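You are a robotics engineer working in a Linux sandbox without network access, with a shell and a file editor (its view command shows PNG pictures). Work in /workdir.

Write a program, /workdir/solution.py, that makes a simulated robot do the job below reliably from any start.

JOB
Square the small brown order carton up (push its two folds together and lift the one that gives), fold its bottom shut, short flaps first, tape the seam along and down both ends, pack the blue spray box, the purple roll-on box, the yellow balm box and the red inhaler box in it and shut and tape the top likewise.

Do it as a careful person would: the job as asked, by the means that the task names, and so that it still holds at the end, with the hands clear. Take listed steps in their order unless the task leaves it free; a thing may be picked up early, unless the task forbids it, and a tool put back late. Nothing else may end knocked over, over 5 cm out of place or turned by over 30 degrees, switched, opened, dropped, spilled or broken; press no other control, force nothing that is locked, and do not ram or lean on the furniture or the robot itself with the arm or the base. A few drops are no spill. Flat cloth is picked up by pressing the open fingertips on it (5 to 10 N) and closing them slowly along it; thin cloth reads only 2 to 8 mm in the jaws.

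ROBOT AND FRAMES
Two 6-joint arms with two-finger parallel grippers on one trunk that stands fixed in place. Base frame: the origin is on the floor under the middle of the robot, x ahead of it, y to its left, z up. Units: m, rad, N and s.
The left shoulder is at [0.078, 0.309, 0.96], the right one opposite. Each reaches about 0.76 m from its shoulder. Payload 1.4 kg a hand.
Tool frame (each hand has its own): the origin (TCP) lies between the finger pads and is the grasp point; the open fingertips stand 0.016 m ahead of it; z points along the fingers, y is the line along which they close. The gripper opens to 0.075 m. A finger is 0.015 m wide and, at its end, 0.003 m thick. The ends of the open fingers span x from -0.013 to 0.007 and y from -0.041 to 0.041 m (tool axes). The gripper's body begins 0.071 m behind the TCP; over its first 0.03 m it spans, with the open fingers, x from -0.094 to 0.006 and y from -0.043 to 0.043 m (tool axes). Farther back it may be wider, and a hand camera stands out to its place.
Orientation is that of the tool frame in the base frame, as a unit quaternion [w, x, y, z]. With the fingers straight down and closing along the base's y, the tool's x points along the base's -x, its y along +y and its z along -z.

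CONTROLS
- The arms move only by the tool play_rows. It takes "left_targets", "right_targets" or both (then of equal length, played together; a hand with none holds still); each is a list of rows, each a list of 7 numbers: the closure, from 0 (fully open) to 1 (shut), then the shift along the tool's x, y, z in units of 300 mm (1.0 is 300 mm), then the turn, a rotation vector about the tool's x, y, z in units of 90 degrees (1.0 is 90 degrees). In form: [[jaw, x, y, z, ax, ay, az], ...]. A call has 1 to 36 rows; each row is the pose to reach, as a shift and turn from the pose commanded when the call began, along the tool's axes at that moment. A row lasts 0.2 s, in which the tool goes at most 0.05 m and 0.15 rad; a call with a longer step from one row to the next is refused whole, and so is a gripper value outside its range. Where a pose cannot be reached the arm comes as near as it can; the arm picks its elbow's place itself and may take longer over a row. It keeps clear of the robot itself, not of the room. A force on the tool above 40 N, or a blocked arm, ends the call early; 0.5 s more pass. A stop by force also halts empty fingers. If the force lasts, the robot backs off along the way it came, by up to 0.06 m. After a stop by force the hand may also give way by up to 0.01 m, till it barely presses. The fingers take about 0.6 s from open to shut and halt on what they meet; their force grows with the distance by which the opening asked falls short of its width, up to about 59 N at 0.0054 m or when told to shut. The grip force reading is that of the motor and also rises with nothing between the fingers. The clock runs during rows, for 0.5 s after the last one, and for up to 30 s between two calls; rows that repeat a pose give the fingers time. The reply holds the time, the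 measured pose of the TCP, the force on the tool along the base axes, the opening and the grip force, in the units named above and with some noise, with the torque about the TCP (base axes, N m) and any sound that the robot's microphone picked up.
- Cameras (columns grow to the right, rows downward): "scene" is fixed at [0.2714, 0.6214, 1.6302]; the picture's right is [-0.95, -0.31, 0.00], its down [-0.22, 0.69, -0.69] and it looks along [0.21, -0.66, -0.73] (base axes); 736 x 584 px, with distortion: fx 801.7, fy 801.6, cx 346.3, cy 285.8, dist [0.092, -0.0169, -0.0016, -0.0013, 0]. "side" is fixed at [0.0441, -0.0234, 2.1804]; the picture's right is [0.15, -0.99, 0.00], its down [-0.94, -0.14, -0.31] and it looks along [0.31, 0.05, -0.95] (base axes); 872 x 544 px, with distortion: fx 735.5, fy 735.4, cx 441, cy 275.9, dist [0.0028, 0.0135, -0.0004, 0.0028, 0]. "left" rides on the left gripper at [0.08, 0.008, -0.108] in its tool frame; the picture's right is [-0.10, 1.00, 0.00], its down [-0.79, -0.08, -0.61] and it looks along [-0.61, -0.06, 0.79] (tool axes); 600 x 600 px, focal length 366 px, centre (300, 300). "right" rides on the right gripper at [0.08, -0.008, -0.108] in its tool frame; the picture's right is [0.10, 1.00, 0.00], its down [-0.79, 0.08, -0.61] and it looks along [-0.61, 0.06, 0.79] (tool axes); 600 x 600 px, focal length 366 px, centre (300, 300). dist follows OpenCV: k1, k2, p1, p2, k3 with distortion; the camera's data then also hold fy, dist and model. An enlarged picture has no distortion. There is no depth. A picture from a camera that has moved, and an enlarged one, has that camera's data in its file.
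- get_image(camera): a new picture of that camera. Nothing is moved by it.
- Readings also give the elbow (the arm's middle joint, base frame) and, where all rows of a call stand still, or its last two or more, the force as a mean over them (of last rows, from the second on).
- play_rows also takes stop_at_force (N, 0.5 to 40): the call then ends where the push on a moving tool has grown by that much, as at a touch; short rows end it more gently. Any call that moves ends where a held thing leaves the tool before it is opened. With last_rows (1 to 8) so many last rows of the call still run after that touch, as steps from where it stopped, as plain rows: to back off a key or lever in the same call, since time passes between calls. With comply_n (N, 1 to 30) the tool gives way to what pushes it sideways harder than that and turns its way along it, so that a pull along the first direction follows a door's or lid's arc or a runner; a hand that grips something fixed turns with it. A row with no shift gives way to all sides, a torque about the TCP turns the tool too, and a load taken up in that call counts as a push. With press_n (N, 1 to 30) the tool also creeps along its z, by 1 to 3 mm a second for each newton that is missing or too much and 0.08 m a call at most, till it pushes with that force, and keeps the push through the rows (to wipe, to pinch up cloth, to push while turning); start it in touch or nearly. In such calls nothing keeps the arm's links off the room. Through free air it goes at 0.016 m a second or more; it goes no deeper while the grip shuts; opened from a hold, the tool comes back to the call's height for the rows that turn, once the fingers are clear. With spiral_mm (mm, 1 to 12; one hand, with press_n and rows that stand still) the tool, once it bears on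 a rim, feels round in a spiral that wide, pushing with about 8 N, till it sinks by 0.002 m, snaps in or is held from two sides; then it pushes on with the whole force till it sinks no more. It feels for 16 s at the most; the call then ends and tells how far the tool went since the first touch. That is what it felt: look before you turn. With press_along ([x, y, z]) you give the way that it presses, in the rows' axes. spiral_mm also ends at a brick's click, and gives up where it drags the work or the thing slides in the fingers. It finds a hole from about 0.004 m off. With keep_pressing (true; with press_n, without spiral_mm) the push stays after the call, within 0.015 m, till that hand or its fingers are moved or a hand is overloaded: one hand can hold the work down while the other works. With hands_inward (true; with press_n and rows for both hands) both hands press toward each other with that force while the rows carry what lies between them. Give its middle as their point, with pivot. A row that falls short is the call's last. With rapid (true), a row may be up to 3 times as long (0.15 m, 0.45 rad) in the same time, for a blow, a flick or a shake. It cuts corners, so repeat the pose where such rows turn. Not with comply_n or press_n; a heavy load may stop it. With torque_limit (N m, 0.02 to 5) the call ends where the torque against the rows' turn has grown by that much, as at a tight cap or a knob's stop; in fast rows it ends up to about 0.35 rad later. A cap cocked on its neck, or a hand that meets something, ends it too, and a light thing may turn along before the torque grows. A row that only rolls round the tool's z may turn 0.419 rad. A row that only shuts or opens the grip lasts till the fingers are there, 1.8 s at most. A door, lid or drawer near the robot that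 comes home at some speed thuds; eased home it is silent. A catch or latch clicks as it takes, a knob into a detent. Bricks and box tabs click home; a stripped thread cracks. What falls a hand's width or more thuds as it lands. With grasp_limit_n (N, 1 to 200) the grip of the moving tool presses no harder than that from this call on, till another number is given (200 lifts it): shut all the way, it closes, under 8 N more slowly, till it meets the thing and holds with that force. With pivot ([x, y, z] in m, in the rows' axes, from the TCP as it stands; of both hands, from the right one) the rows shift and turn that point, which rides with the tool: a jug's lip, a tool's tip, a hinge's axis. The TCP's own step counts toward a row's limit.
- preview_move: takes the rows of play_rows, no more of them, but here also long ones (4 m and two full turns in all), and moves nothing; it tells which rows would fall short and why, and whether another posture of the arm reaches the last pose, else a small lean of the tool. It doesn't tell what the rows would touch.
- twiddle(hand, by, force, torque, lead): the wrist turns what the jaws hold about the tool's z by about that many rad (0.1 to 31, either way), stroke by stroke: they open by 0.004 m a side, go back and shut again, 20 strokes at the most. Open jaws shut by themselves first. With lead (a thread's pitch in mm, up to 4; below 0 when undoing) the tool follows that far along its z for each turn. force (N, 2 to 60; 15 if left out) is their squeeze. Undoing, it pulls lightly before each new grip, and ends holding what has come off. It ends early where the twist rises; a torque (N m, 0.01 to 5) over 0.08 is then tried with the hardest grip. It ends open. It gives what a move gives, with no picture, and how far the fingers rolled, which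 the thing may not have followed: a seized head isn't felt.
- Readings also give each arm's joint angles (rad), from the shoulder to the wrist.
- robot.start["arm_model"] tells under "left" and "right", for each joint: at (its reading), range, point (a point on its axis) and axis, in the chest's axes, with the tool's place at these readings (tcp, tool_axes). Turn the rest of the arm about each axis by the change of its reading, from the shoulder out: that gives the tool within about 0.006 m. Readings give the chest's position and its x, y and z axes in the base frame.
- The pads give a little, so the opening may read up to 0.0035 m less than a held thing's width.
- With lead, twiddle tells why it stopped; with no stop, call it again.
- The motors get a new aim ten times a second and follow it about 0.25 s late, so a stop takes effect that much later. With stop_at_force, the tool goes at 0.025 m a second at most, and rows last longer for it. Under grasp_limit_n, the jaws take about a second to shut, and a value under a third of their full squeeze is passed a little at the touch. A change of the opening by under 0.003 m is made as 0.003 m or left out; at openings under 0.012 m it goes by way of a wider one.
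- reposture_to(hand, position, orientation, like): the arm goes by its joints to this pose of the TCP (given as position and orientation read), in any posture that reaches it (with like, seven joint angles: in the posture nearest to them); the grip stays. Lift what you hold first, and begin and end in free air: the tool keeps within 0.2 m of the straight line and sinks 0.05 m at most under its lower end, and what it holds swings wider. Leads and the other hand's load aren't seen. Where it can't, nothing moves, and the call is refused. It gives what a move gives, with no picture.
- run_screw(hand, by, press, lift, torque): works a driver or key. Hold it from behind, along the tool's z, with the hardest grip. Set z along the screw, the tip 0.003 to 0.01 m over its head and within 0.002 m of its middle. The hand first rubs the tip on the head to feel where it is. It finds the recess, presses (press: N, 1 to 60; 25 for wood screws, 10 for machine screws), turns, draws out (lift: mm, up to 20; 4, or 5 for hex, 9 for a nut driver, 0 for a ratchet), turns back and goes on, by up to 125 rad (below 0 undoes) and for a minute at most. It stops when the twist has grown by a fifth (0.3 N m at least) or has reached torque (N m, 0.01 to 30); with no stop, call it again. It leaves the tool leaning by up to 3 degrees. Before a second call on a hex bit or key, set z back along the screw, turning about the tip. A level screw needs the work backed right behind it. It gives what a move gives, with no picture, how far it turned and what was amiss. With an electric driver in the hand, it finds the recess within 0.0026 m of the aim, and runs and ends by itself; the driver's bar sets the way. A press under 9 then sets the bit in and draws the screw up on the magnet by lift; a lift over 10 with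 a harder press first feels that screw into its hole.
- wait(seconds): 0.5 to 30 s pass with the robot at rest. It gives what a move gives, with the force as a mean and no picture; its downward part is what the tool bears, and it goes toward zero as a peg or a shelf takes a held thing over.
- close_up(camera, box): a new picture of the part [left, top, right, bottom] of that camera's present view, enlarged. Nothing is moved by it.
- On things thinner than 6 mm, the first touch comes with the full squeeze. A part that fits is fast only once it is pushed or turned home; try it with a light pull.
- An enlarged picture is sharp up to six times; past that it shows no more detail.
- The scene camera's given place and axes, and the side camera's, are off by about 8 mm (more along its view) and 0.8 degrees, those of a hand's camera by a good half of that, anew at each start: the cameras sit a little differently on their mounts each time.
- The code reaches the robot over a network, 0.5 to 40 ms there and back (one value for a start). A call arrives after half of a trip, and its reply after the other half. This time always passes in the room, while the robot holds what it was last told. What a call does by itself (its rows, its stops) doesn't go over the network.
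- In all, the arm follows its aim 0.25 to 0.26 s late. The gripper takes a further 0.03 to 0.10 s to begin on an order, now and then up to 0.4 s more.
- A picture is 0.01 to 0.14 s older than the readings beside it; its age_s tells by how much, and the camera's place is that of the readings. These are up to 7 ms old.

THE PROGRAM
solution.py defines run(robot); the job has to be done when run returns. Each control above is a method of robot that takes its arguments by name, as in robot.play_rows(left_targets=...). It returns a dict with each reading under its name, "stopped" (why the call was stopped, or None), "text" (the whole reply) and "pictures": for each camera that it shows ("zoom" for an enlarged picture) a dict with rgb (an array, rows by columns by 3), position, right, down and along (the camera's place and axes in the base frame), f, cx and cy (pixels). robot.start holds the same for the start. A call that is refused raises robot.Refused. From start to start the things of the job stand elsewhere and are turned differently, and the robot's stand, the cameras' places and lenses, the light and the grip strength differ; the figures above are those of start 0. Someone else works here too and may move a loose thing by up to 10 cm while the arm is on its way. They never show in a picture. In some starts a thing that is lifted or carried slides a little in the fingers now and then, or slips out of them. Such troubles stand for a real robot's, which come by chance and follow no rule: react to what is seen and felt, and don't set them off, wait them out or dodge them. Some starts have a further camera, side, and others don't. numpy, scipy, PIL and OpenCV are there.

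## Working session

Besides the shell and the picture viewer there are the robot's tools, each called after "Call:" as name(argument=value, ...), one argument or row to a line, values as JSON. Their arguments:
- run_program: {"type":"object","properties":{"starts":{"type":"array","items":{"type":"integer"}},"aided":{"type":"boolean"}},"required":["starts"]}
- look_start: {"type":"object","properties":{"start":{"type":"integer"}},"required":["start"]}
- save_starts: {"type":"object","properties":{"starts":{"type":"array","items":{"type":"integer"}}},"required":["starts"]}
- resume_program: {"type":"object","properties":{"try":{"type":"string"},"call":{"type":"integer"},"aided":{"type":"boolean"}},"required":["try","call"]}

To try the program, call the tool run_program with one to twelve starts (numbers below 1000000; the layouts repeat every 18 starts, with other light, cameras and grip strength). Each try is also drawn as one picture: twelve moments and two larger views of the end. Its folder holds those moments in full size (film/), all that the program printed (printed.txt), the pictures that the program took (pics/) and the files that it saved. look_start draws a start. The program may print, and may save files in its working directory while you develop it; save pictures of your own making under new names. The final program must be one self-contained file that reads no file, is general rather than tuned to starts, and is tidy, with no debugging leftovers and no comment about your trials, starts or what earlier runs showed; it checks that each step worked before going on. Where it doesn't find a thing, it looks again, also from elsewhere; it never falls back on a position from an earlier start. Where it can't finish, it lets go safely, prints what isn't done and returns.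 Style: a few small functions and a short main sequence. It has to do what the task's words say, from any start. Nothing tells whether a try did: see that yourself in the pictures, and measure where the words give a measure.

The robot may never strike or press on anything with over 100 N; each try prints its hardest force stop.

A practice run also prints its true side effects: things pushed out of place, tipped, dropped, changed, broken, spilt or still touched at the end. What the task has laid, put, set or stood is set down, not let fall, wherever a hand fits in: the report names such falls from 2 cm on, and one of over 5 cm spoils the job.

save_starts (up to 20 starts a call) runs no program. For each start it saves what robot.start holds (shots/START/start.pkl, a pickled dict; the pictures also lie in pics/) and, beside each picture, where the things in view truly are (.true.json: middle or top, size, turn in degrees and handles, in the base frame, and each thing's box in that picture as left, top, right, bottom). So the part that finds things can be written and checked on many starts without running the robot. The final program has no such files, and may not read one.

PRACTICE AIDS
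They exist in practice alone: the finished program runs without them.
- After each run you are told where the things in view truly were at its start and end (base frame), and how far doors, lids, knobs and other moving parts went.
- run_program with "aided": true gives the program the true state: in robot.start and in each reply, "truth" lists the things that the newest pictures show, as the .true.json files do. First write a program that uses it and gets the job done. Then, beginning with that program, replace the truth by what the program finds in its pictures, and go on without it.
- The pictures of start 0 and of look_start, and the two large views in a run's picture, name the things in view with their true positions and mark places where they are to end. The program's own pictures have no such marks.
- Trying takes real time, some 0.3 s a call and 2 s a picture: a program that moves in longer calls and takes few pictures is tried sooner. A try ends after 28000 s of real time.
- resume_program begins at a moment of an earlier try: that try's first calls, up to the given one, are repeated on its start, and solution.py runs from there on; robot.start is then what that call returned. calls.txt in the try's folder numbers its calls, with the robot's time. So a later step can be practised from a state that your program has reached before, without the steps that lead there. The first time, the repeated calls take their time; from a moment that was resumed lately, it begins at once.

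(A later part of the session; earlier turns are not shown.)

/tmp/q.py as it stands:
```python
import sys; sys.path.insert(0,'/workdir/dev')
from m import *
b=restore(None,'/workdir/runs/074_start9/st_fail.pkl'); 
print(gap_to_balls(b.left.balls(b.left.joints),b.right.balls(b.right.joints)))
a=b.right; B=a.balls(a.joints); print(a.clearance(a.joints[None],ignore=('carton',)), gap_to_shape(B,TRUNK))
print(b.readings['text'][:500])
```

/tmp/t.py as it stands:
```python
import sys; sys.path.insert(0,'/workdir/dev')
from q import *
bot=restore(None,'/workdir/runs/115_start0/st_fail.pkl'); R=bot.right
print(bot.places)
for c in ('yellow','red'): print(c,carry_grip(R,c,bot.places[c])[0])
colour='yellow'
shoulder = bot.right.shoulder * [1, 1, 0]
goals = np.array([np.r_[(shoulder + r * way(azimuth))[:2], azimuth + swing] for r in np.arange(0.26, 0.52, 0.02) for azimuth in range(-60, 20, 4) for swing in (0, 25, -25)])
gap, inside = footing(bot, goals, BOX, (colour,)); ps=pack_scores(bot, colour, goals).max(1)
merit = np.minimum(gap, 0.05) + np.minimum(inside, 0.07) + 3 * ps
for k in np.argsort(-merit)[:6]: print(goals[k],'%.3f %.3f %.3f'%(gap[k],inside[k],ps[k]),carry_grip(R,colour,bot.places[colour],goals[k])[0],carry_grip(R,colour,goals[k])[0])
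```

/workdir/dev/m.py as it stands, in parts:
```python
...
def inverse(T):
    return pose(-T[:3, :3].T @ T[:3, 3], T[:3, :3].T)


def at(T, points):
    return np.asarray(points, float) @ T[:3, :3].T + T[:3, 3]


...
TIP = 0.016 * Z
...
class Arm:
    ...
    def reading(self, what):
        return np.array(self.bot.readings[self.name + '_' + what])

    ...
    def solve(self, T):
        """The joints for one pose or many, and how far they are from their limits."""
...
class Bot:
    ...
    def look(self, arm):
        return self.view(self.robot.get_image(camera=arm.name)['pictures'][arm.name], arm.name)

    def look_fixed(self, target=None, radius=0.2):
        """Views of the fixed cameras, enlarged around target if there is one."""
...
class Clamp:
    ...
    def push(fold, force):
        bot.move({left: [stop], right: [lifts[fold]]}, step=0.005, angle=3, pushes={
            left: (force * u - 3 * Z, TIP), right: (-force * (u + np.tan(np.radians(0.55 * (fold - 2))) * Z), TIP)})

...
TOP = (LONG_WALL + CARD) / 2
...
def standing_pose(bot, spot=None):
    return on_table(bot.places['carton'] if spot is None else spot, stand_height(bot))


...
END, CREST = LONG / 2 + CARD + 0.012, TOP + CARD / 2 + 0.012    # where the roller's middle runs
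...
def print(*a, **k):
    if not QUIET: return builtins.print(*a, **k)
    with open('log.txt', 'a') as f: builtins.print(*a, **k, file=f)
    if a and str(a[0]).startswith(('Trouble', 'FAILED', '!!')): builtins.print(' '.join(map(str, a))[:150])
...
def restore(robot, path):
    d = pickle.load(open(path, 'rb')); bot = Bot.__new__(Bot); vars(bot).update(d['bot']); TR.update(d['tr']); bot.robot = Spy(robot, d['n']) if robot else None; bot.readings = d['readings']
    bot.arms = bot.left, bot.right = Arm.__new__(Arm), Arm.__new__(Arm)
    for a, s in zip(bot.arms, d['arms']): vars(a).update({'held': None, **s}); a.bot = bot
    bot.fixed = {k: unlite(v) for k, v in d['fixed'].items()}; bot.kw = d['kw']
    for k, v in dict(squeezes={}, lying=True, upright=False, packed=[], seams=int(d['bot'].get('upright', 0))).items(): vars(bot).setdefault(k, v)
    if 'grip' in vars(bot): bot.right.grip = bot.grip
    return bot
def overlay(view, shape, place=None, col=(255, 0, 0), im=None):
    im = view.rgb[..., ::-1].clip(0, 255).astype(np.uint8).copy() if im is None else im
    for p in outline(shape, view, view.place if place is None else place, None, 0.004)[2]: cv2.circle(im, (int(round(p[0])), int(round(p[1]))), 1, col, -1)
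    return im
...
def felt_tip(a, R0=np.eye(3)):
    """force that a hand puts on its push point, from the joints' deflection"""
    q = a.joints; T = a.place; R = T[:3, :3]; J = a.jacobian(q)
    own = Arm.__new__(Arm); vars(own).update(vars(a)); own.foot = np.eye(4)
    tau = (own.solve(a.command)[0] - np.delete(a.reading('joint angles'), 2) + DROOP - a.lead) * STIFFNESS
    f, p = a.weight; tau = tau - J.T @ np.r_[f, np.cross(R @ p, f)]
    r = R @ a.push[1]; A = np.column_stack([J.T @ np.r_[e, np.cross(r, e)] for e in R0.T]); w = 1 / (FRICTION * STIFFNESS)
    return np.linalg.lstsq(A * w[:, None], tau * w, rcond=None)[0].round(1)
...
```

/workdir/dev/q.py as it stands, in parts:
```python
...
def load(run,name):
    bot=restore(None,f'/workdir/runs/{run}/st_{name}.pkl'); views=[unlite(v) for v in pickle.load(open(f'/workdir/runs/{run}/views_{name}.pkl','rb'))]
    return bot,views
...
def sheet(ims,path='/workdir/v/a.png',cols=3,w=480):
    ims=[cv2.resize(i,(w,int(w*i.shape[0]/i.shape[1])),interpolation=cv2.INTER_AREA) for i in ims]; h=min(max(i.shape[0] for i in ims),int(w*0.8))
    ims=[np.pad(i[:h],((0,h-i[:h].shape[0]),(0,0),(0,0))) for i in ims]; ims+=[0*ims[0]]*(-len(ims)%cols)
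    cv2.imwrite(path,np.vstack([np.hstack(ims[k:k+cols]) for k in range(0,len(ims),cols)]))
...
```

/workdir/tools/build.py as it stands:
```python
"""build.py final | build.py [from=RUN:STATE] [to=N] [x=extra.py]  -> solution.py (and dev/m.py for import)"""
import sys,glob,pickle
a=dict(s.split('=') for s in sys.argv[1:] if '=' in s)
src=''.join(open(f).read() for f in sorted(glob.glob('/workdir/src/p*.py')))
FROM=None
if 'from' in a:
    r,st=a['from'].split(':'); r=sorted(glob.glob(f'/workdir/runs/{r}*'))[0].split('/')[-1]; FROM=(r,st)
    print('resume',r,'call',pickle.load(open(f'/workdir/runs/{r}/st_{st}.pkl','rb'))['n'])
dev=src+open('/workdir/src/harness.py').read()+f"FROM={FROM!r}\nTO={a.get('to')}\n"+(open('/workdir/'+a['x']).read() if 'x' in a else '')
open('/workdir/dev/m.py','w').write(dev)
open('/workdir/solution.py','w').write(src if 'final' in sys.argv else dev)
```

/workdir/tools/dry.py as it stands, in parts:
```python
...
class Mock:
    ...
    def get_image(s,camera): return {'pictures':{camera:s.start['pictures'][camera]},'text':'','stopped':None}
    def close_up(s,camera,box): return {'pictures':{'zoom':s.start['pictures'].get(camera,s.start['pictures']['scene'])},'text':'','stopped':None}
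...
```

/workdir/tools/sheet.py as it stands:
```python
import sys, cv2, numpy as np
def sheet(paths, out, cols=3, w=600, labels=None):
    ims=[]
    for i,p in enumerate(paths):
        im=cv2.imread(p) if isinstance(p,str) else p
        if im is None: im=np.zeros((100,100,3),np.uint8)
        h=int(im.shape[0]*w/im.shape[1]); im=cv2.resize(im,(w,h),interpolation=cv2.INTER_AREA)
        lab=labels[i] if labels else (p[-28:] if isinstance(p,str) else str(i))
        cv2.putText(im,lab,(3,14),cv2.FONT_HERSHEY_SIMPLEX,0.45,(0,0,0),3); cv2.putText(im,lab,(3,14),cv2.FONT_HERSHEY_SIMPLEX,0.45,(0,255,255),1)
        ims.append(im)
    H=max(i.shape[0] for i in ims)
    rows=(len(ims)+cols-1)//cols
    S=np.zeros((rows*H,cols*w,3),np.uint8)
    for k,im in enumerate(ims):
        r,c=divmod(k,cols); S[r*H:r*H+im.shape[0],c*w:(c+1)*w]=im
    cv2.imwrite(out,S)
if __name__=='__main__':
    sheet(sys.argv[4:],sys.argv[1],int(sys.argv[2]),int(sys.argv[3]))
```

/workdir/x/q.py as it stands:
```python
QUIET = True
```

```bash
cd /workdir && cat src/harness.py; cat src/p9_main.py; ls runs/120_start7/pics | tail -3; cat tools/pic.py
```

```text
# ======================= development harness =======================
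import pickle, time, traceback, sys, os
np.set_printoptions(precision=3, suppress=True, linewidth=200)
TR, NOW, SEEN = {}, {}, []
import builtins
QUIET = False
def print(*a, **k):
    if not QUIET: return builtins.print(*a, **k)
    with open('log.txt', 'a') as f: builtins.print(*a, **k, file=f)
    if a and str(a[0]).startswith(('Trouble', 'FAILED', '!!')): builtins.print(' '.join(map(str, a))[:150])
class Spy:
    def __init__(s, robot, n=0): s.r, s.n, s.start, s.Refused = robot, n, robot.start, robot.Refused; s.note(robot.start)
    def note(s, r):
        if r.get('truth'):
            NOW.clear(); NOW.update({t['name'].replace('small brown order ', '').replace('carton ', ''): t for t in r['truth']}); TR.update(NOW)
    def __getattr__(s, name):
        def f(**kw):
            r = getattr(s.r, name)(**kw); s.n += 1; s.note(r)
            extra = [l[:150] for l in r['text'].split('\n') if name in ('play_rows', 'wait') and not l.startswith(('t:', 'left_', 'right_', 'chest', 'stops so far', 'left joints allow', 'right joints allow', 'truth', 'heard: rip'))]
            if extra: print('   NOTE', s.n, extra)
            return r
        return f
def lite(v):
    v = pickle.loads(pickle.dumps(vars(v))); v['masks'] = {}; v['rgb'] = v['rgb'].clip(0, 255).round().astype(np.uint8); return v
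def unlite(d):
    v = View.__new__(View); vars(v).update(d); v.rgb = v.rgb.astype(np.float32); return v
def dump(bot, name, quiet=False, **kw):
    d = {k: v for k, v in vars(bot).items() if k not in ('robot', 'readings', 'arms', 'left', 'right', 'fixed')}
    pickle.dump(dict(bot=d, arms=[{k: v for k, v in vars(a).items() if k != 'bot'} for a in bot.arms], fixed={k: lite(v) for k, v in bot.fixed.items()}, n=bot.robot.n, tr=TR, kw=kw,
                     readings={k: v for k, v in bot.readings.items() if k not in ('pictures', 'truth')}), open(f'st_{name}.pkl', 'wb'))
    if not quiet: print('== state', name, 'call', bot.robot.n, 't=%.0f' % bot.readings['t'])
def restore(robot, path):
    d = pickle.load(open(path, 'rb')); bot = Bot.__new__(Bot); vars(bot).update(d['bot']); TR.update(d['tr']); bot.robot = Spy(robot, d['n']) if robot else None; bot.readings = d['readings']
    bot.arms = bot.left, bot.right = Arm.__new__(Arm), Arm.__new__(Arm)
    for a, s in zip(bot.arms, d['arms']): vars(a).update({'held': None, **s}); a.bot = bot
    bot.fixed = {k: unlite(v) for k, v in d['fixed'].items()}; bot.kw = d['kw']
    for k, v in dict(squeezes={}, lying=True, upright=False, packed=[], seams=int(d['bot'].get('upright', 0))).items(): vars(bot).setdefault(k, v)
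    if 'grip' in vars(bot): bot.right.grip = bot.grip
    return bot
def overlay(view, shape, place=None, col=(255, 0, 0), im=None):
    im = view.rgb[..., ::-1].clip(0, 255).astype(np.uint8).copy() if im is None else im
    for p in outline(shape, view, view.place if place is None else place, None, 0.004)[2]: cv2.circle(im, (int(round(p[0])), int(round(p[1]))), 1, col, -1)
    return im
def flaps():
    c = NOW.get('carton', {})
    return 'T %s yaw %s tilt %s ' % (c.get('centre'), c.get('yaw'), c.get('tilt')) + ' '.join('%s%.0f' % (''.join(w[0] for w in k.split()), v['now']) for k, v in sorted(NOW.items()) if 'now' in v and abs(v['now']) > 2.5 and k != 'back wall')
def show(bot, tag='', arms=None):
    print(bot.robot.n, tag, ' | '.join('%s e%s%s F%s op%.1f' % (a.name[0], (d[:3] * 1000).round(0), np.degrees(d[3:]).round(0), a.reading('contact_force').round(0), a.reading('opening') * 1000) for a in arms or bot.arms for d in [difference(a.goal, a.place)]).replace('. ', ' ').replace('.]', ']').replace('  ', ' '))
def snap(bot, tag, target, radius=0.18, save=True):
    views = bot.look_fixed(np.asarray(target), radius); show(bot, tag); print('     ', flaps())
    if save:
        for v in views: cv2.imwrite(f'my_{bot.robot.n:04d}_{tag}_{v.camera}.jpg', v.rgb[..., ::-1].clip(0, 255).astype(np.uint8))
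_view = Bot.view
def _logged(self, *a):
    v = _view(self, *a); SEEN.append(v); v.n = self.robot.n; v.truth = dict(NOW); del SEEN[:-20]; return v
Bot.view = _logged
def keep_views(name, count):
    pickle.dump([lite(v) for v in SEEN[-count:]], open(f'views_{name}.pkl', 'wb'))
AFTER = {}
def where(): return ' '.join(f'{f.name}:{f.lineno}' for f in traceback.extract_tb(sys.exc_info()[2]) if f.name not in ('h', 'g', 'check', 'noted', 'move'))
def noting(step):
    def noted(bot):
        try: step(bot)
        except Exception: print('!! call', bot.robot.n, where()); keep_views('c%d' % bot.robot.n, 6); dump(bot, 'c%d' % bot.robot.n, quiet=True); raise
    return noted
free_hands, take_stock = noting(free_hands), noting(take_stock)
TRIES = 3
def run(robot):
    global BOT
    first = 0
    if FROM: bot = restore(robot, '/workdir/runs/%s/st_%s.pkl' % FROM); first = int(FROM[1]) if FROM[1].isdigit() else len(STEPS)
    else: bot = Bot(Spy(robot))
    BOT = bot
    if FROM:
        off = [np.linalg.norm(a.reading('position') - robot.start[a.name + '_position']) for a in bot.arms]
        if max(off) > 0.002:
            print('!! replay diverged', np.round(off, 3)); bot.readings = robot.start
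            for a in bot.arms: a.restart(); a.confirm()
    try:
        for k, (name, step) in list(enumerate(STEPS))[first:TO]:
            t, c = time.time(), time.process_time(); check(attempt(bot, noting(step), TRIES), 'gave up')
            if step.__name__ in AFTER: AFTER[step.__name__](bot)
            dump(bot, str(k + 1), quiet=True); print('== %d %s: call %d t=%.0f real %.0f cpu %.0f' % (k + 1, name, bot.robot.n, bot.readings['t'], time.time() - t, time.process_time() - c))
        if 'extra' in globals(): extra(bot)
        elif k == len(STEPS) - 1: free_hands(bot)
    except Exception:
        print('FAILED at call', bot.robot.n, where(), repr(sys.exc_info()[1])[:300]); keep_views('fail', 10); dump(bot, 'fail')
def _cal(bot):
    k = TR.get('carton')
    if k: print('  carton err', (bot.places['carton'] - np.r_[(np.array(k['centre']) + 0.075 * way(k['yaw']))[:2], k['yaw']]) * [1000, 1000, 1])
    print('  fixed', list(bot.fixed), 'offs', *[np.degrees(a.offsets).round(1) for a in bot.arms])
def truth_errors(bot):
    for name, t in TR.items():
        key = 'gun' if name == 'red tape gun' else name.split()[0]
        if key in bot.places and ('box' in name or key in ('gun', 'leaflet')):
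            e = bot.places[key] - np.r_[t['centre'][:2], t['yaw']]; print('  %s[%.0f %.0f %.0f]' % (key, e[0] * 1000, e[1] * 1000, wrap(e[2], 90)), '' if key not in bot.flat or bot.flat[key] == (t['centre'][2] < 0.77) else 'WRONG-FLAT', end='')
    print()
def _sur(bot):
    keep_views('survey', 8); print('  table', spot_of(bot.table)); truth_errors(bot)
def _cal0(bot): keep_views('cal',20); _cal(bot)
AFTER.update(calibrate=_cal0, survey=_sur)

def logged(name):
    f = globals()[name]
    def g(bot, *a, **k):
        t = time.time(); r = f(bot, *a, **k); c = next((x for x in a if isinstance(x, str)), None)
        print(' ', bot.robot.n, name, *[x.name for x in a if isinstance(x, Arm)], c, c and bot.places[c], c and 'flat' * bot.flat[c], '%.0fs' % (time.time() - t)); dump(bot, 'c%d' % bot.robot.n, quiet=True); return r
    globals()[name] = g
for _n in ('carry_box', 'slide_box', 'tumble'): logged(_n)
AFTER.update(shift_carton_aside=_cal, store_boxes=truth_errors)

def after(name, f):
    g = globals()[name]
    def h(*a, **k):
        r = g(*a, **k); f(*a, **k); return r
    h.__name__ = name; globals()[name] = h
def _ly(bot, *a):
    k = NOW.get('carton') or TR.get('carton'); w = NOW.get('left wall') or NOW.get('right wall') or {}
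    if k: print('  %d lying: fold %.1f (true %s) err' % (bot.robot.n, bot.fold, w.get('now')), ((spot_of(front_wall(bot)) - np.r_[k['centre'][:2], k['yaw']]) * [1000, 1000, 1]).round(0), 'at', bot.places['carton'])
after('track_lying_carton', _ly)

def true_carton():
    w = [NOW.get(k) for k in ('carton', 'back wall')]
    if all(w): return np.r_[np.mean([k['centre'] for k in w], 0)[:2], w[0]['yaw']]
def _st(bot, *a, **k):
    t = true_carton()
    print('  %d carton' % bot.robot.n, bot.places['carton'], 'fold %.0f' % bot.fold, bot.flaps.round(0), t is not None and 'err %s' % (np.r_[(bot.places['carton'] - t)[:2] * 1000, wrap(bot.places['carton'][2] - t[2], 180)].round(0)), flaps().split('tilt')[1], 'q %.2f' % LASTFIT[0].quality, LASTFIT[0].hits)
after('track_carton', _st)
LASTFIT = [None]
def _acc(bot, fit):
    LASTFIT[0] = fit
    if fit.quality < 0.64: keep_views('q%d' % bot.robot.n, len(fit.views)); dump(bot, 'q%d' % bot.robot.n, quiet=True, x=fit.x, q=fit.quality)
after('accept_carton', _acc)

def watch(*names):
    """a picture and a line after each move made by these functions"""
    mv = Bot.move
    def move(bot, *a, **k):
        mv(bot, *a, **k); st = [f for f in traceback.extract_stack() if f.name in names]
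        if st:
            tag = '%s_%d' % (st[-1].name[:12], st[-1].lineno); whole = bot.fixed['scene']; c = whole.project(np.r_[bot.places['carton'][:2], 0.88]); h = np.array([190, 150]); c = np.clip(c, h, np.array(whole.rgb.shape[1::-1]) - h)
            p = bot.robot.close_up(camera='scene', box=np.r_[c - h, c + h].astype(int).tolist())['pictures']['zoom']; cv2.imwrite(f'my_{bot.robot.n:04d}_{tag}.jpg', p['rgb'][..., ::-1])
            t = true_carton(); e = '' if t is None else (np.r_[((t - bot.places['carton']) * [1, 1, 0] @ turn(Z, bot.places['carton'][2]))[:2] * 1000, wrap(t[2] - bot.places['carton'][2], 180)].round(0))
            R = turn(Z, bot.places['carton'][2])
            print(('%d %s ' % (bot.robot.n, tag) + ' '.join('%s%s' % (x.name[0], ((at(x.place, x.push[1]) - at(x.goal, x.push[1])) @ R * 1000).round(0)) for x in bot.arms if x in a[0] or x.busy) + ' c%s' % (e,) + flaps().split('tilt')[1] + (true_roller(bot) + felt(bot).split('res')[0] if len(bot.right.cargo) == len(GUN_BALLS) else '')).replace('. ', ' ').replace('.]', ']').replace('  ', ' ').replace('[ ', '[').replace('-0 ', '0 '))
    Bot.move = move

def true_roller(bot):
    t = NOW.get('red tape gun'); K = standing_pose(bot)
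    if not t: return ''
    c, h = at(inverse(K), t['centre']), at(inverse(K), t['handles'][0]); e = h - c
    g = np.arctan2(e[2], e[0]) + np.radians(10.9); side = e[1] / np.linalg.norm(e)
    p = c + 0.1415 * np.array([-np.cos(g), -side, -np.sin(g)]) + 0.0505 * np.array([np.sin(g), 0, -np.cos(g)])
    own = at(inverse(K) @ bot.right.place @ inverse(bot.right.grip), ROLLER)
    return ' roller true%s own%s g%.0f' % (((p - CREST * Z) * 1000).round(0), ((own - CREST * Z) * 1000).round(0), np.degrees(g))
def _gauge(bot):
    d = difference(WORK_GRIP, bot.right.grip); print('  %d gauge' % bot.robot.n, (d[:3] * 1000).round(0), np.degrees(d[3:]).round(1), true_roller(bot))
after('gauge_gun', _gauge)
FITS = []
_fi = Fit.__init__
def _fi2(s, *a, **k): _fi(s, *a, **k); FITS.append((round(s.quality, 2), s.support, *(np.r_[s.doubt, 0, 0, 0][:3] * [1000, 1000, 1]).round(1).tolist())); del FITS[:-2]
Fit.__init__ = _fi2
def _gun(bot, *a):
    t = NOW.get('red tape gun')
    if t: print('  %d gun at' % bot.robot.n, bot.places['gun'], 'err', ((bot.places['gun'] - np.r_[t['centre'][:2], t['yaw']]) * [1000, 1000, 1]).round(0), *FITS)
after('track_gun', _gun)
def mark(name): after(name, lambda bot, *a, **k: dump(bot, 'c%d' % bot.robot.n))
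def felt(bot):
    """force on the roller (carton frame) from the joints' deflection, and what it leaves unexplained"""
    a = bot.right; q = a.joints; K = standing_pose(bot); T = a.place; R = T[:3, :3]; J = a.jacobian(q)
    own = Arm.__new__(Arm); vars(own).update(vars(a)); own.foot = np.eye(4)
    told = own.solve(a.command)[0]; tau = (told - np.delete(a.reading('joint angles'), 2) + DROOP - a.lead) * STIFFNESS
    f, p = a.weight; tau = tau - J.T @ np.r_[f, np.cross(R @ p, f)]
    r = R @ at(inverse(bot.right.grip), ROLLER); A = np.column_stack([J.T @ np.r_[e, np.cross(r, e)] for e in K[:3, :3].T]); w = 1 / (FRICTION * STIFFNESS)
    F = np.linalg.lstsq(A * w[:, None], tau * w, rcond=None)[0]
    G = inverse(K) @ T @ inverse(bot.right.grip)
    return ' F%s res%s tilt%.0f trim%s' % (F.round(1), ((tau - A @ F) * w).round(0), np.degrees(np.arctan2(-G[2, 0], -G[0, 0])), (a.trim * 100).round(0))
def felt_tip(a, R0=np.eye(3)):
    """force that a hand puts on its push point, from the joints' deflection"""
    q = a.joints; T = a.place; R = T[:3, :3]; J = a.jacobian(q)
    own = Arm.__new__(Arm); vars(own).update(vars(a)); own.foot = np.eye(4)
    tau = (own.solve(a.command)[0] - np.delete(a.reading('joint angles'), 2) + DROOP - a.lead) * STIFFNESS
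    f, p = a.weight; tau = tau - J.T @ np.r_[f, np.cross(R @ p, f)]
    r = R @ a.push[1]; A = np.column_stack([J.T @ np.r_[e, np.cross(r, e)] for e in R0.T]); w = 1 / (FRICTION * STIFFNESS)
    return np.linalg.lstsq(A * w[:, None], tau * w, rcond=None)[0].round(1)
def true_frame(bot):
    bot.robot.get_image(camera='scene'); w = dict(NOW)
    loc = {'carton': (0, 1), 'back wall': (0, -1), 'left wall': (1, 0), 'right wall': (-1, 0)}
    if 'side' in bot.fixed and sum(k in w for k in loc) < 3: bot.robot.get_image(camera='side'); w.update(NOW)
    have = [k for k in loc if k in w]
    if len(have) < 3: return None
    P = np.array([w[k]['centre'] for k in have]); Q = np.array([[loc[k][0] * 0.10175, loc[k][1] * 0.07675, 0] for k in have])
    R = Rotation.align_vectors(P - P.mean(0), Q - Q.mean(0))[0].as_matrix()
    return pose(P.mean(0) - R @ Q.mean(0), R)
def short(s): return s.replace('. ', ' ').replace('.]', ']').replace('   ', ' ').replace('  ', ' ').replace('[ ', '[').replace('-0 ', '0 ')
def report(bot, tag):
    K = true_frame(bot)
    if K is None: print(bot.robot.n, tag, 'no frame'); return
    print(short('%d %s roll%.0f yaw%.0f z%.0f ' % (bot.robot.n, tag, np.degrees(np.arctan2(K[2, 1], K[2, 2])), heading_of(K[:3, 0]), 1000 * (K[2, 3] - TABLE)) + ' '.join('%s%s F%s' % (a.name[0], (at(inverse(K) @ a.place, TIP) * 1000).round(0), felt_tip(a, turn(Z, heading_of(K[:3, 0])))) for a in bot.arms)))

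_tc, CONTRASTS = tape_contrast, []
def tape_contrast(view, T):
    CONTRASTS.append(_tc(view, T)); return CONTRASTS[-1]
_ct = check_tape
def check_tape(bot):
    CONTRASTS.clear(); dump(bot, 'c%d' % bot.robot.n, quiet=True)
    try: _ct(bot)
    finally:
        if CONTRASTS: print('  %d tape' % bot.robot.n, len(CONTRASTS) // 11, (np.reshape(CONTRASTS, (-1, 11)).max(0) * 100).astype(int))
        for v in SEEN[-2 - len(bot.fixed):][:2]: cv2.imwrite('my_tape%d_%s.jpg' % (bot.seams, v.camera), v.rgb[..., ::-1].clip(0, 255).astype(np.uint8))
def _fc(bot): print('  %d found carton' % bot.robot.n, bot.places['carton'], 'lying' * bot.lying, 'fold %.0f' % bot.fold, bot.flaps.round(0), flaps())
after('find_carton', _fc)
mark('tape_far_half'); mark('fold_flaps'); mark('lower_box')


# ---------------------------------------------------------------------------- trouble

def withdraw(arm):
    """Takes a hand back, or up if it holds something, till it is clear of everything."""
    path = [arm.goal]
    for _ in range(8):
        path.append(arm.raised(path[-1], 0.025) if arm.held else arm.raised(backed(path[-1], 0.025), 0.005))
    q, room = arm.solve(path)
    gaps = np.where(np.minimum.accumulate(room) > -0.03, np.minimum(arm.clearance(q), 0.015), -1)
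    gaps[:7] -= 0.001 * np.arange(6, -1, -1) * (arm.held == 'gun')    # far enough for the tape to tear off
    if gaps[2] > -0.9 and arm.clearance(q[0]) < 0.03:
        arm.move(*path[1:gaps[2:].argmax() + 3], step=0.012)


def free_hands(bot):
    """Lets go of the carton, sets down what is carried and brings both hands to rest."""
    if not bot.lying:    # its flaps may spring up
        bot.obstacles['carton'] = block_on_table(bot.places['carton'], (LONG + 0.02, WIDE + 0.02, stand_height(bot) + LEGS))
    for arm in bot.right, bot.left:
        arm.press(0 * Z)
        if not arm.held or arm.reading('opening') < 0.015:
            let_go(arm, min(arm.reading('opening') + 0.015, OPEN))
        withdraw(arm)
    for arm in sorted(bot.arms, key=lambda arm: bool(arm.held)):
        if arm.held == 'gun':
            lay_gun_down(bot, bot.places['gun'])
        elif arm.held:
            set_box_down(bot, arm, bot.places[arm.held], 0.048)
        rest(arm)


def take_stock(bot):
    """Looks at all things anew."""
    find_carton(bot)
    track_gun(bot)
    if bot.upright and not bot.lying:
        bot.packed += seen_inside(bot, [colour for colour in unpacked(bot) if colour not in bot.obstacles])
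    for colour in unpacked(bot):
        track_box(bot, colour)


def attempt(bot, step, tries=5):
    """Whether a step could be done; after any trouble it is begun again from what is seen then."""
    for count in range(tries):
        try:
            if count:
                free_hands(bot)
            if count and 'unknown' not in bot.obstacles:
                take_stock(bot)
            step(bot)
            return True
        except Exception as trouble:
            print('Trouble:', trouble)
    return False


# ---------------------------------------------------------------------------- the job

STEPS = [('get its bearings', calibrate), ('find the things', survey), ('slide the carton aside', shift_carton_aside),
         ('stand the boxes aside', store_boxes), ('square the carton', square_carton), ('stand it up', stand_up),
         ('shut and tape its bottom', shut_and_tape), ('turn it over', turn_over), ('pack the boxes', pack_boxes),
         ('shut and tape its top', shut_and_tape), ('put the tape gun back', return_gun)]


def run(robot):
    bot = Bot(robot)
    undone = [name for name, _ in itertools.dropwhile(lambda step: attempt(bot, step[1]), STEPS)]
    attempt(bot, free_hands, 2)
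    if undone and 'home' in bot.places:
        attempt(bot, return_gun, 2)
    print('The robot did not: ' + '; '.join(undone) if undone else 'The carton is packed and taped shut.')
991_zoom.png
992_zoom.json
992_zoom.png
"""pic.py RUN cam n  -> last n pictures of that camera (by number), or pic.py RUN cam lo hi"""
import sys,glob,os
r,c=sys.argv[1:3]; f=sorted(glob.glob(f'/workdir/runs/{r}/pics/*_{c}.png'),key=lambda p:int(os.path.basename(p).split('_')[0]))
n=lambda p:int(os.path.basename(p).split('_')[0])
f=f[-int(sys.argv[3]):] if len(sys.argv)==4 else [p for p in f if int(sys.argv[3])<=n(p)<=int(sys.argv[4])]
print(' '.join(f))
```

```bash
cd /workdir && sed -n 26,37p runs/120_start7/log.txt | cut -c1-220; cat x/t.py; cd dev && python3 - <<'EOF'
from q import *
bot,views=load('120_start7','c562')
K=standing_pose(bot)
print(bot.places['carton'],bot.upright)
for a in bot.arms:
    print(a.name,'place',(at(inverse(K)@a.place,a.push[1])*1000).round(0),'goal',(at(inverse(K)@a.goal,a.push[1])*1000).round(0),'F',felt_tip(a,K[:3,:3]),'push',(a.push[0]@K[:3,:3]).round(1),'trim',(a.trim*100).round(1), a.solve(a.goal)[1])
print(CREST,END,TOP)
print([(v.n,v.camera) for v in views])
sheet([v.rgb[...,::-1].clip(0,255).astype(np.uint8) for v in views],cols=3,w=480)
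bot,views=load('120_start7','c1094')
K=standing_pose(bot)
for a in bot.arms:
    print(a.name,'place',(at(inverse(K)@a.place,TIP)*1000).round(0), a.solve(a.goal)[1])
EOF
```

```text
  424 carton [  0.415  -0.165 131.751] fold 89 [-2. -0.  0. -1.] err [ 83. 141.  44.]  0  q 0.90 [104, 99, 194]
== 6 stand it up: call 424 t=642 real 26 cpu 3
  430 carton [  0.415  -0.165 131.778] fold 88 [-2. -1.  1. -0.] err [ 83. 141.  44.]  0  q 0.87 [49, 99, 177, 243]
  451 carton [  0.416  -0.166 132.753] fold 88 [-1. 97.  1. 94.] err [ 83. 140.  45.]  0  q 0.93 [99, 117, 131]
  472 carton [  0.417  -0.165 132.824] fold 87 [90. 90.  0. 88.] err [ 85. 141.  45.]  0  q 0.91 [90, 143, 137]
== state c495 call 495 t=753
  499 gun at [ 0.45  -0.575 10.475] err [ 1. -4.  0.] (0.8, 233, 0.5, 0.6, 0.1) (0.8, 234, 0.5, 0.6, 0.1)
  519 gun at [ 0.382 -0.536 45.77 ] err [-67.  35.  36.] (0.84, 211, 0.5, 0.7, 0.1) (0.84, 211, 0.5, 0.7, 0.1)
  523 gun at [ 0.381 -0.536 45.559] err [-68.  35.  36.] (0.81, 195, 0.5, 0.6, 0.1) (0.81, 195, 0.5, 0.6, 0.1)
  537 carton [  0.422  -0.155 131.642] fold 88 [89. 90. 89. 88.] err [ 89. 151.  44.]  0  q 0.74 [59, 91, 65]
  541 gauge [ 1. -0. -0.] [ 0.5  0.5 -1.2]  roller true[-458.  124. -245.] own[-155.    9.   17.] g11
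!! call 562 shut_and_tape:2387 tape_near_half:2330 roll_on_seam:2297
def look_now(bot, tag):
    whole = bot.fixed['scene']; c = whole.project(np.r_[bot.places['carton'][:2], 0.88]); h = np.array([190, 150]); c = np.clip(c, h, np.array(whole.rgb.shape[1::-1]) - h)
    p = bot.robot.close_up(camera='scene', box=np.r_[c - h, c + h].astype(int).tolist())['pictures']['zoom']; cv2.imwrite(f'my_{bot.robot.n:04d}_{tag}.jpg', p['rgb'][..., ::-1])
_roll = roll
def roll(bot, K, x, z, *a, **k):
    n = bot.robot.n; m = _roll(bot, K, x, z, *a, **k); n = bot.robot.n - n; look_now(bot, 'roll')
    t = true_carton(); s = spot_of(K); e = '' if t is None else (np.r_[((t - s) * [1, 1, 0] @ turn(Z, s[2]))[:2] * 1000, wrap(t[2] - s[2], 180)].round(0))
    print(short('%d(%d) x%.0f z%.0f miss%s c%s %s' % (bot.robot.n, n, x * 1000, (z - CREST) * 1000, (m * 1000).round(0), e, felt(bot).split('res')[0]))); return m
def extra(bot):
    take_gun(bot)
    tape_far_half(bot, tape_near_half(bot))
    lay_gun_down(bot, bot.places['gun'])
    check_tape(bot)
[  0.422  -0.155 131.642] False
left place [92.  5. 57.] goal [70. 12. 55.] F [ -3.4  -2.3 -13.9] push [ -1.   0. -12.] trim [-1.6 -0.9 -0.1  4.5  4.4 -1.1] 0.9369920134793647
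right place [-82.  16.   9.] goal [-50.   0.  68.] F [10.9  0.6  4.1] push [  1.5  -0.  -10. ] trim [  3.5   0.2  22.5 -37.6 -11.7  18.3] 0.8063737581769284
0.0685 0.1155 0.05475
[(536, 'scene'), (537, 'side'), (538, 'right'), (539, 'left'), (540, 'scene'), (541, 'side')]
left place [67.  9. 59.] 1.062681347964377
right place [-45. -22.  57.] 0.8519999999999998
```

View /workdir/v/a.png

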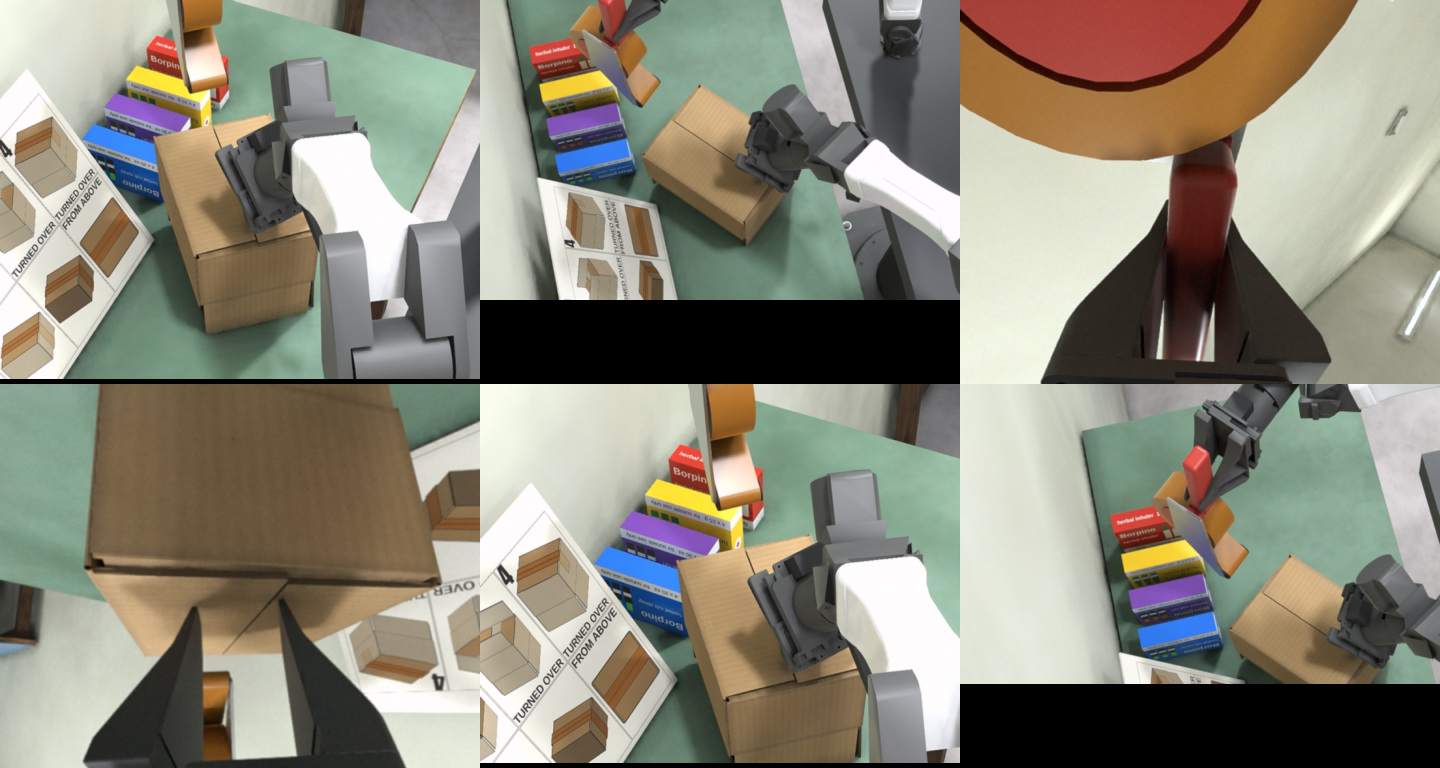

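```bash
cd /workdir && sed -i 's/tape_far_half(bot, tape_near_half(bot))/tape_near_half(bot); tape_far_half(bot)/' x/t.py && python3 tools/build.py from=120_start7:c495 x=x/t.py
```

```text
resume 120_start7 call 495
```

Call:
resume_program(
  try="120_start7",
  call=495,
  aided=true,
)

```text
start 7: the program ran to its end; ended at 911 s after 132 calls; force stops 0; side effects: none; picture: runs/121_start7/film.png
truly, at the start (base frame, m): small brown order carton middle [0.409, -0.214, 0.742], turned -117.0 degrees; blue spray box middle [0.337, 0.266, 0.757], turned -126.0 degrees; small brown order carton inside top [0.367, -0.193, 0.818], turned -117.0 degrees; purple roll-on box middle [0.43, 0.162, 0.757], turned -11.0 degrees; yellow balm box middle [0.491, 0.012, 0.757], turned -78.0 degrees; red inhaler box middle [0.409, 0.048, 0.781], turned -91.0 degrees; small brown order carton left bottom flap middle [0.342, -0.152, 0.748], turned to 0.0 degrees (shut 90.0, open 0.0); small brown order carton left wall middle [0.42, -0.192, 0.748], turned to 2.0 degrees (shut 90.0, open 0.0); small brown order carton front bottom flap middle [0.327, -0.172, 0.742], turned to 0.0 degrees (shut 90.0, open 0.0); small brown order carton back wall middle [0.34, -0.347, 0.751], turned to 178.0 degrees (shut 90.0, open 0.0); small brown order carton back bottom flap middle [0.259, -0.305, 0.751], turned to 0.0 degrees (shut 90.0, open 0.0); small brown order carton left top flap middle [0.498, -0.232, 0.748], turned to 0.0 degrees (shut 90.0, open 0.0); small brown order carton front top flap middle [0.49, -0.256, 0.742], turned to 0.0 degrees (shut 90.0, open 0.0); small brown order carton back top flap middle [0.421, -0.389, 0.751], turned to 0.0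 degrees (shut 90.0, open 0.0); brown gift tray middle [0.5, 0.45, 0.755], turned -90.0 degrees; red tape gun middle [0.449, -0.571, 0.769], turned 10.0 degrees
truly, at the end (base frame, m): 
truly, parts that move: small brown order carton left bottom flap turns from 90 (shut) to 0 (open) degrees: 0 at the start, 0 to 0 on the way, 0 at the end; small brown order carton left wall turns from 90 (shut) to 0 (open) degrees: 2 at the start, 2 to 2 on the way, 2 at the end; small brown order carton front bottom flap turns from 90 (shut) to 0 (open) degrees: 0 at the start, 0 to 0.1 on the way, 0.1 at the end; small brown order carton back wall turns from 90 (shut) to 0 (open) degrees: 178 at the start, 178 to 178 on the way, 178 at the end; small brown order carton back bottom flap turns from 90 (shut) to 0 (open) degrees: 0 at the start, 0 to 0 on the way, 0 at the end; small brown order carton left top flap turns from 90 (shut) to 0 (open) degrees: 0 at the start, 0 to 0 on the way, 0 at the end; small brown order carton front top flap turns from 90 (shut) to 0 (open) degrees: 0 at the start, 0 to 0.1 on the way, 0.1 at the end; small brown order carton back top flap turns from 90 (shut) to 0 (open) degrees: 0 at the start, 0 to 0 on the way, 0 at the end
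  536 carton [  0.422  -0.155 131.62 ] fold 88 [89. 90. 89. 88.] False  None  q 0.79 [60, 91, 66]
  540 gauge [-0. -0.  1.] [ 0.2  0.6 -1.1] 
543(2) x-128 z-61 miss[0 0 0] c F[-0.3 -1 -0.4] 
545(1) x-116 z-61 miss[5 0 -1] c F[6.1 -2.5 -2.7] 
547(1) x-116 z-24 miss[8 -2 -1] c F[6 0 0.7] 
549(1) x-116 z-18 miss[5 -3 2] c F[1.2 0.1 0.6] 
552(2) x-112 z2 miss[8 -2 3] c F[-0.2 -0.3 -1 ] 
556(3) x-88 z2 miss[3 1 1] c F[-0.6 -0.9 -2.5] 
558(1) x-86 z0 miss[3 2 -5] c F[-0.3 -0.3 -11.9] 
563(4) x-50 z0 miss[6 1 -4] c F[1.6 0.7 -9.7] 
568(4) x-18 z0 miss[11 0 -6] c F[-1.1 -2.7 -15 ] 
579(3) x25 z0 miss[-2 0 -4] c F[1.1 0.2 -9.7] 
581(1) x60 z0 miss[-2 -2 -3] c F[2.4 2.7 -8.1] 
583(1) x86 z0 miss[-3 1 -4] c F[1.8 1.2 -9.4] 
  587 carton [  0.412  -0.155 128.245] fold 88 [89. 90. 88. 88.] False  None  q 0.62 [42, 0, 75, 71]
589(1) x94 z0 miss[1 -1 -3] c F[0.9 0.5 -3.4] 
593(3) x121 z-2 miss[2 -1 -8] c F[-0.6 -0.6 -0.3] 
598(4) x120 z-24 miss[-3 3 -3] c F[0.4 1 0.8] 
601(2) x116 z-26 miss[-7 3 1] c F[-7.2 -1.9 -1.7] 
603(1) x116 z-61 miss[-5 1 -1] c F[-5.5 0.4 0.7] 
605(1) x116 z-61 miss[-1 -2 1] c F[-1.4 -1.1 -0.2] 
607(1) x156 z-61 miss[-8 -4 5] c F[0 0.7 -0.6] 
== state c610 call 610 t=885
   NOTE 611 ['heard: snap']
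  627 tape 4 [32 31 31 29 30 30 31 18 21 27 26]
```

```bash
cd /workdir && cat > solution.py <<'EOF'
import cv2, numpy as np
def run(robot):
    print({k: v for k, v in robot.start.items() if k.startswith('right_')})
    for cam, box in (('scene', [250, 120, 550, 360]), ('side', [380, 130, 660, 305])):
        r = robot.close_up(camera=cam, box=box)
        cv2.imwrite('my_%s.jpg' % cam, r['pictures']['zoom']['rgb'][..., ::-1])
    for cam in ('left', 'right', 'scene', 'side'):
        r = robot.get_image(camera=cam)
        cv2.imwrite('my_w%s.jpg' % cam, r['pictures'][cam]['rgb'][..., ::-1])
EOF
```

```text
(no output)
```

Call:
resume_program(
  try="120_start7",
  call=550,
  aided=true,
)

```text
start 7: the program ran to its end; ended at 820 s after 6 calls; force stops 0; side effects: order carton back bottom is still touched; order carton front bottom is still touched; order gun is still touched; picture: runs/122_start7/film.png
truly, at the start (base frame, m): small brown order carton middle [0.409, -0.214, 0.742], turned -117.0 degrees; blue spray box middle [0.337, 0.266, 0.757], turned -126.0 degrees; small brown order carton inside top [0.367, -0.193, 0.818], turned -117.0 degrees; purple roll-on box middle [0.43, 0.162, 0.757], turned -11.0 degrees; yellow balm box middle [0.491, 0.012, 0.757], turned -78.0 degrees; red inhaler box middle [0.409, 0.048, 0.781], turned -91.0 degrees; small brown order carton left bottom flap middle [0.342, -0.152, 0.748], turned to 0.0 degrees (shut 90.0, open 0.0); small brown order carton left wall middle [0.42, -0.192, 0.748], turned to 2.0 degrees (shut 90.0, open 0.0); small brown order carton front bottom flap middle [0.327, -0.172, 0.742], turned to 0.0 degrees (shut 90.0, open 0.0); small brown order carton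 back wall middle [0.34, -0.347, 0.751], turned to 178.0 degrees (shut 90.0, open 0.0); small brown order carton back bottom flap middle [0.259, -0.305, 0.751], turned to 0.0 degrees (shut 90.0, open 0.0); small brown order carton left top flap middle [0.498, -0.232, 0.748], turned to 0.0 degrees (shut 90.0, open 0.0); small brown order carton front top flap middle [0.49, -0.256, 0.742], turned to 0.0 degrees (shut 90.0, open 0.0); small brown order carton back top flap middle [0.421, -0.389, 0.751], turned to 0.0 degrees (shut 90.0, open 0.0); brown gift tray middle [0.5, 0.45, 0.755], turned -90.0 degrees; red tape gun middle [0.449, -0.571, 0.769], turned 10.0 degrees
truly, at the end (base frame, m): 
truly, parts that move: small brown order carton left bottom flap turns from 90 (shut) to 0 (open) degrees: 0 at the start, 0 to 0 on the way, 0 at the end; small brown order carton left wall turns from 90 (shut) to 0 (open) degrees: 2 at the start, 2 to 2 on the way, 2 at the end; small brown order carton front bottom flap turns from 90 (shut) to 0 (open) degrees: 0 at the start, 0 to 0 on the way, 0 at the end; small brown order carton back wall turns from 90 (shut) to 0 (open) degrees: 178 at the start, 178 to 178 on the way, 178 at the end; small brown order carton back bottom flap turns from 90 (shut) to 0 (open) degrees: 0 at the start, 0 to 0 on the way, 0 at the end; small brown order carton left top flap turns from 90 (shut) to 0 (open) degrees: 0 at the start, 0 to 0 on the way, 0 at the end; small brown order carton front top flap turns from 90 (shut) to 0 (open) degrees: 0 at the start, 0 to 0 on the way, 0 at the end; small brown order carton back top flap turns from 90 (shut) to 0 (open) degrees: 0 at the start, 0 to 0 on the way, 0 at the end
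{'right_position': [0.4993, -0.23, 1.1422], 'right_orientation': [0.669, -0.284, 0.649, 0.224], 'right_contact_force': [6.0, -1.9, -1.7], 'right_ft_torque': [0.12, -0.03, 0.08], 'right_opening': 0.0219, 'right_gripper_force': 57.7, 'right_joint angles': [-0.122, -0.105, 0.0, 2.058, -0.377, 0.712, -0.093], 'right_elbow': [0.0519, -0.2991, 1.2231]}
```

```bash
cd /workdir && python3 tools/sheet.py v/a.png 3 520 runs/122_start7/my_scene.jpg runs/122_start7/my_side.jpg runs/122_start7/my_wleft.jpg runs/122_start7/my_wscene.jpg runs/121_start7/my_0552_roll.jpg runs/121_start7/my_0549_roll.jpg
```

```text
(no output)
```

View /workdir/v/a.png

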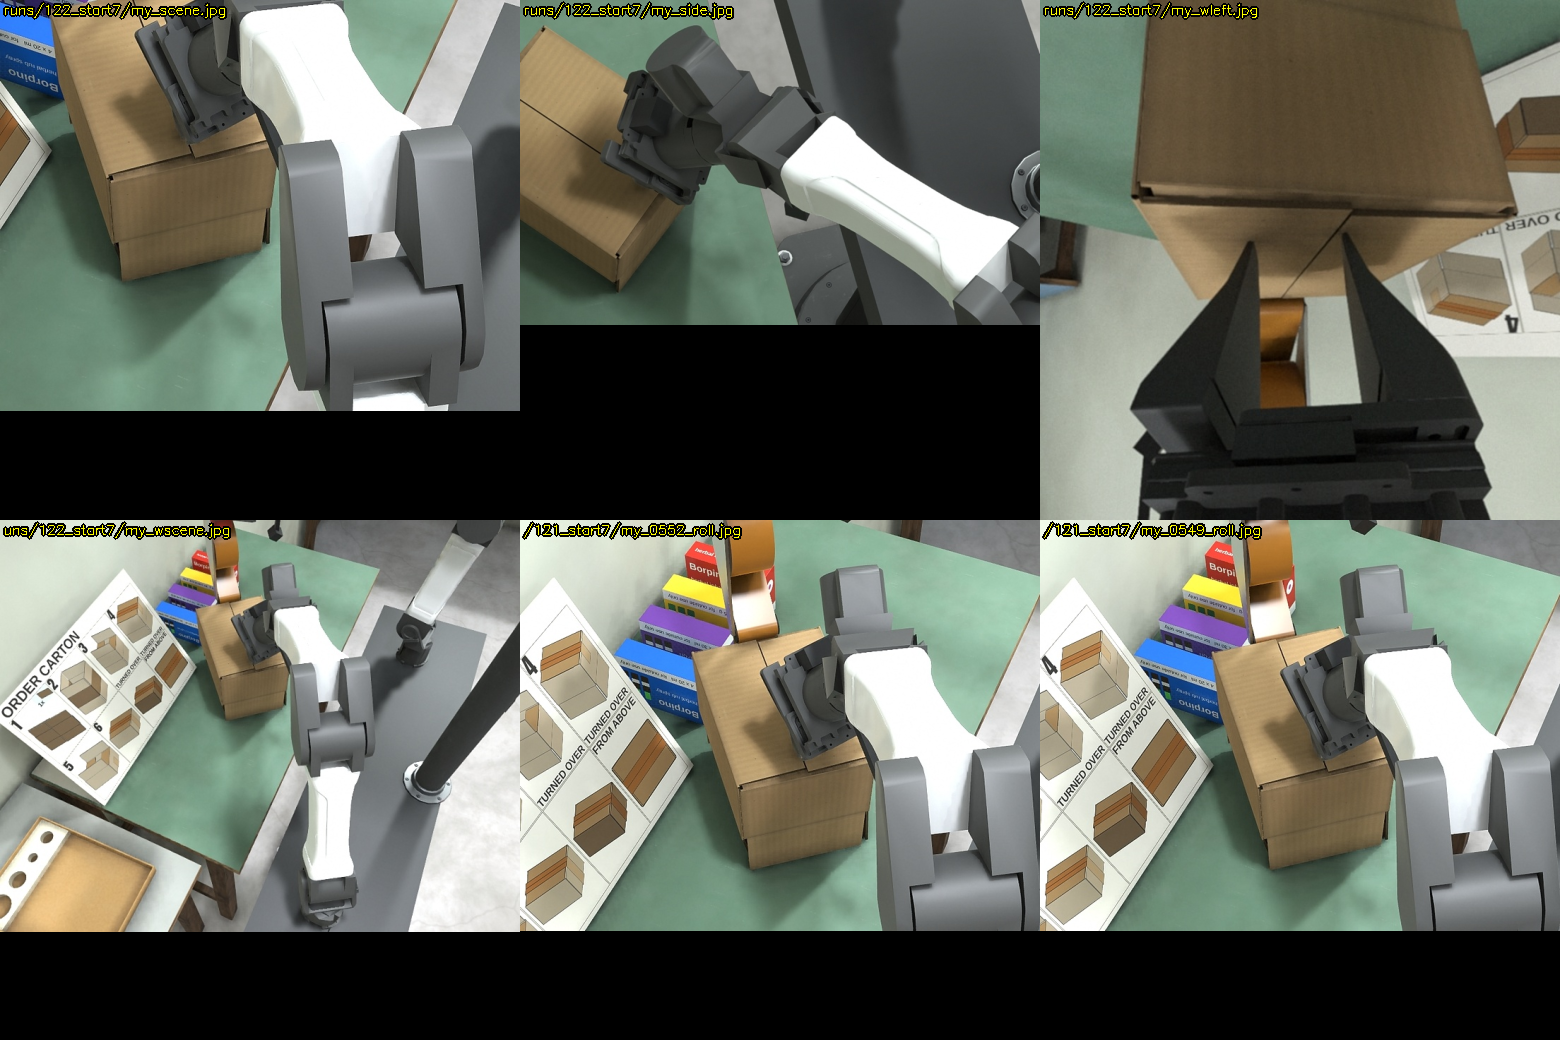

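```bash
cd /workdir && cat > x/see.py <<'EOF'
def run(robot):
    bot = restore(robot, '/workdir/runs/%s/st_%s.pkl' % FROM); bot.readings = robot.start; K = standing_pose(bot)
    for a in bot.arms: print(a.name, (at(inverse(K) @ a.place, a.push[1]) * 1000).round(0), a.reading('contact_force') @ K[:3, :3], a.reading('joint angles'))
    for v in bot.look_fixed(at(K, [-0.05, 0, 0.04]), 0.17) + [bot.look(bot.left)]: cv2.imwrite('my_%s.jpg' % v.camera, overlay(v, bot.obstacles['carton']))
EOF
python3 tools/build.py from=120_start7:c562 x=x/see.py; cd dev; python3 - <<'EOF'
from q import *
bot,views=load('120_start7','c562'); K=standing_pose(bot); a=bot.right
bot.readings['right_joint angles']=[-0.122, -0.105, 0.0, 2.058, -0.377, 0.712, -0.093]
print((at(inverse(K) @ a.place, a.push[1]) * 1000).round(0))
EOF
```

```text
resume 120_start7 call 562
[-106.   -0.   73.]
```

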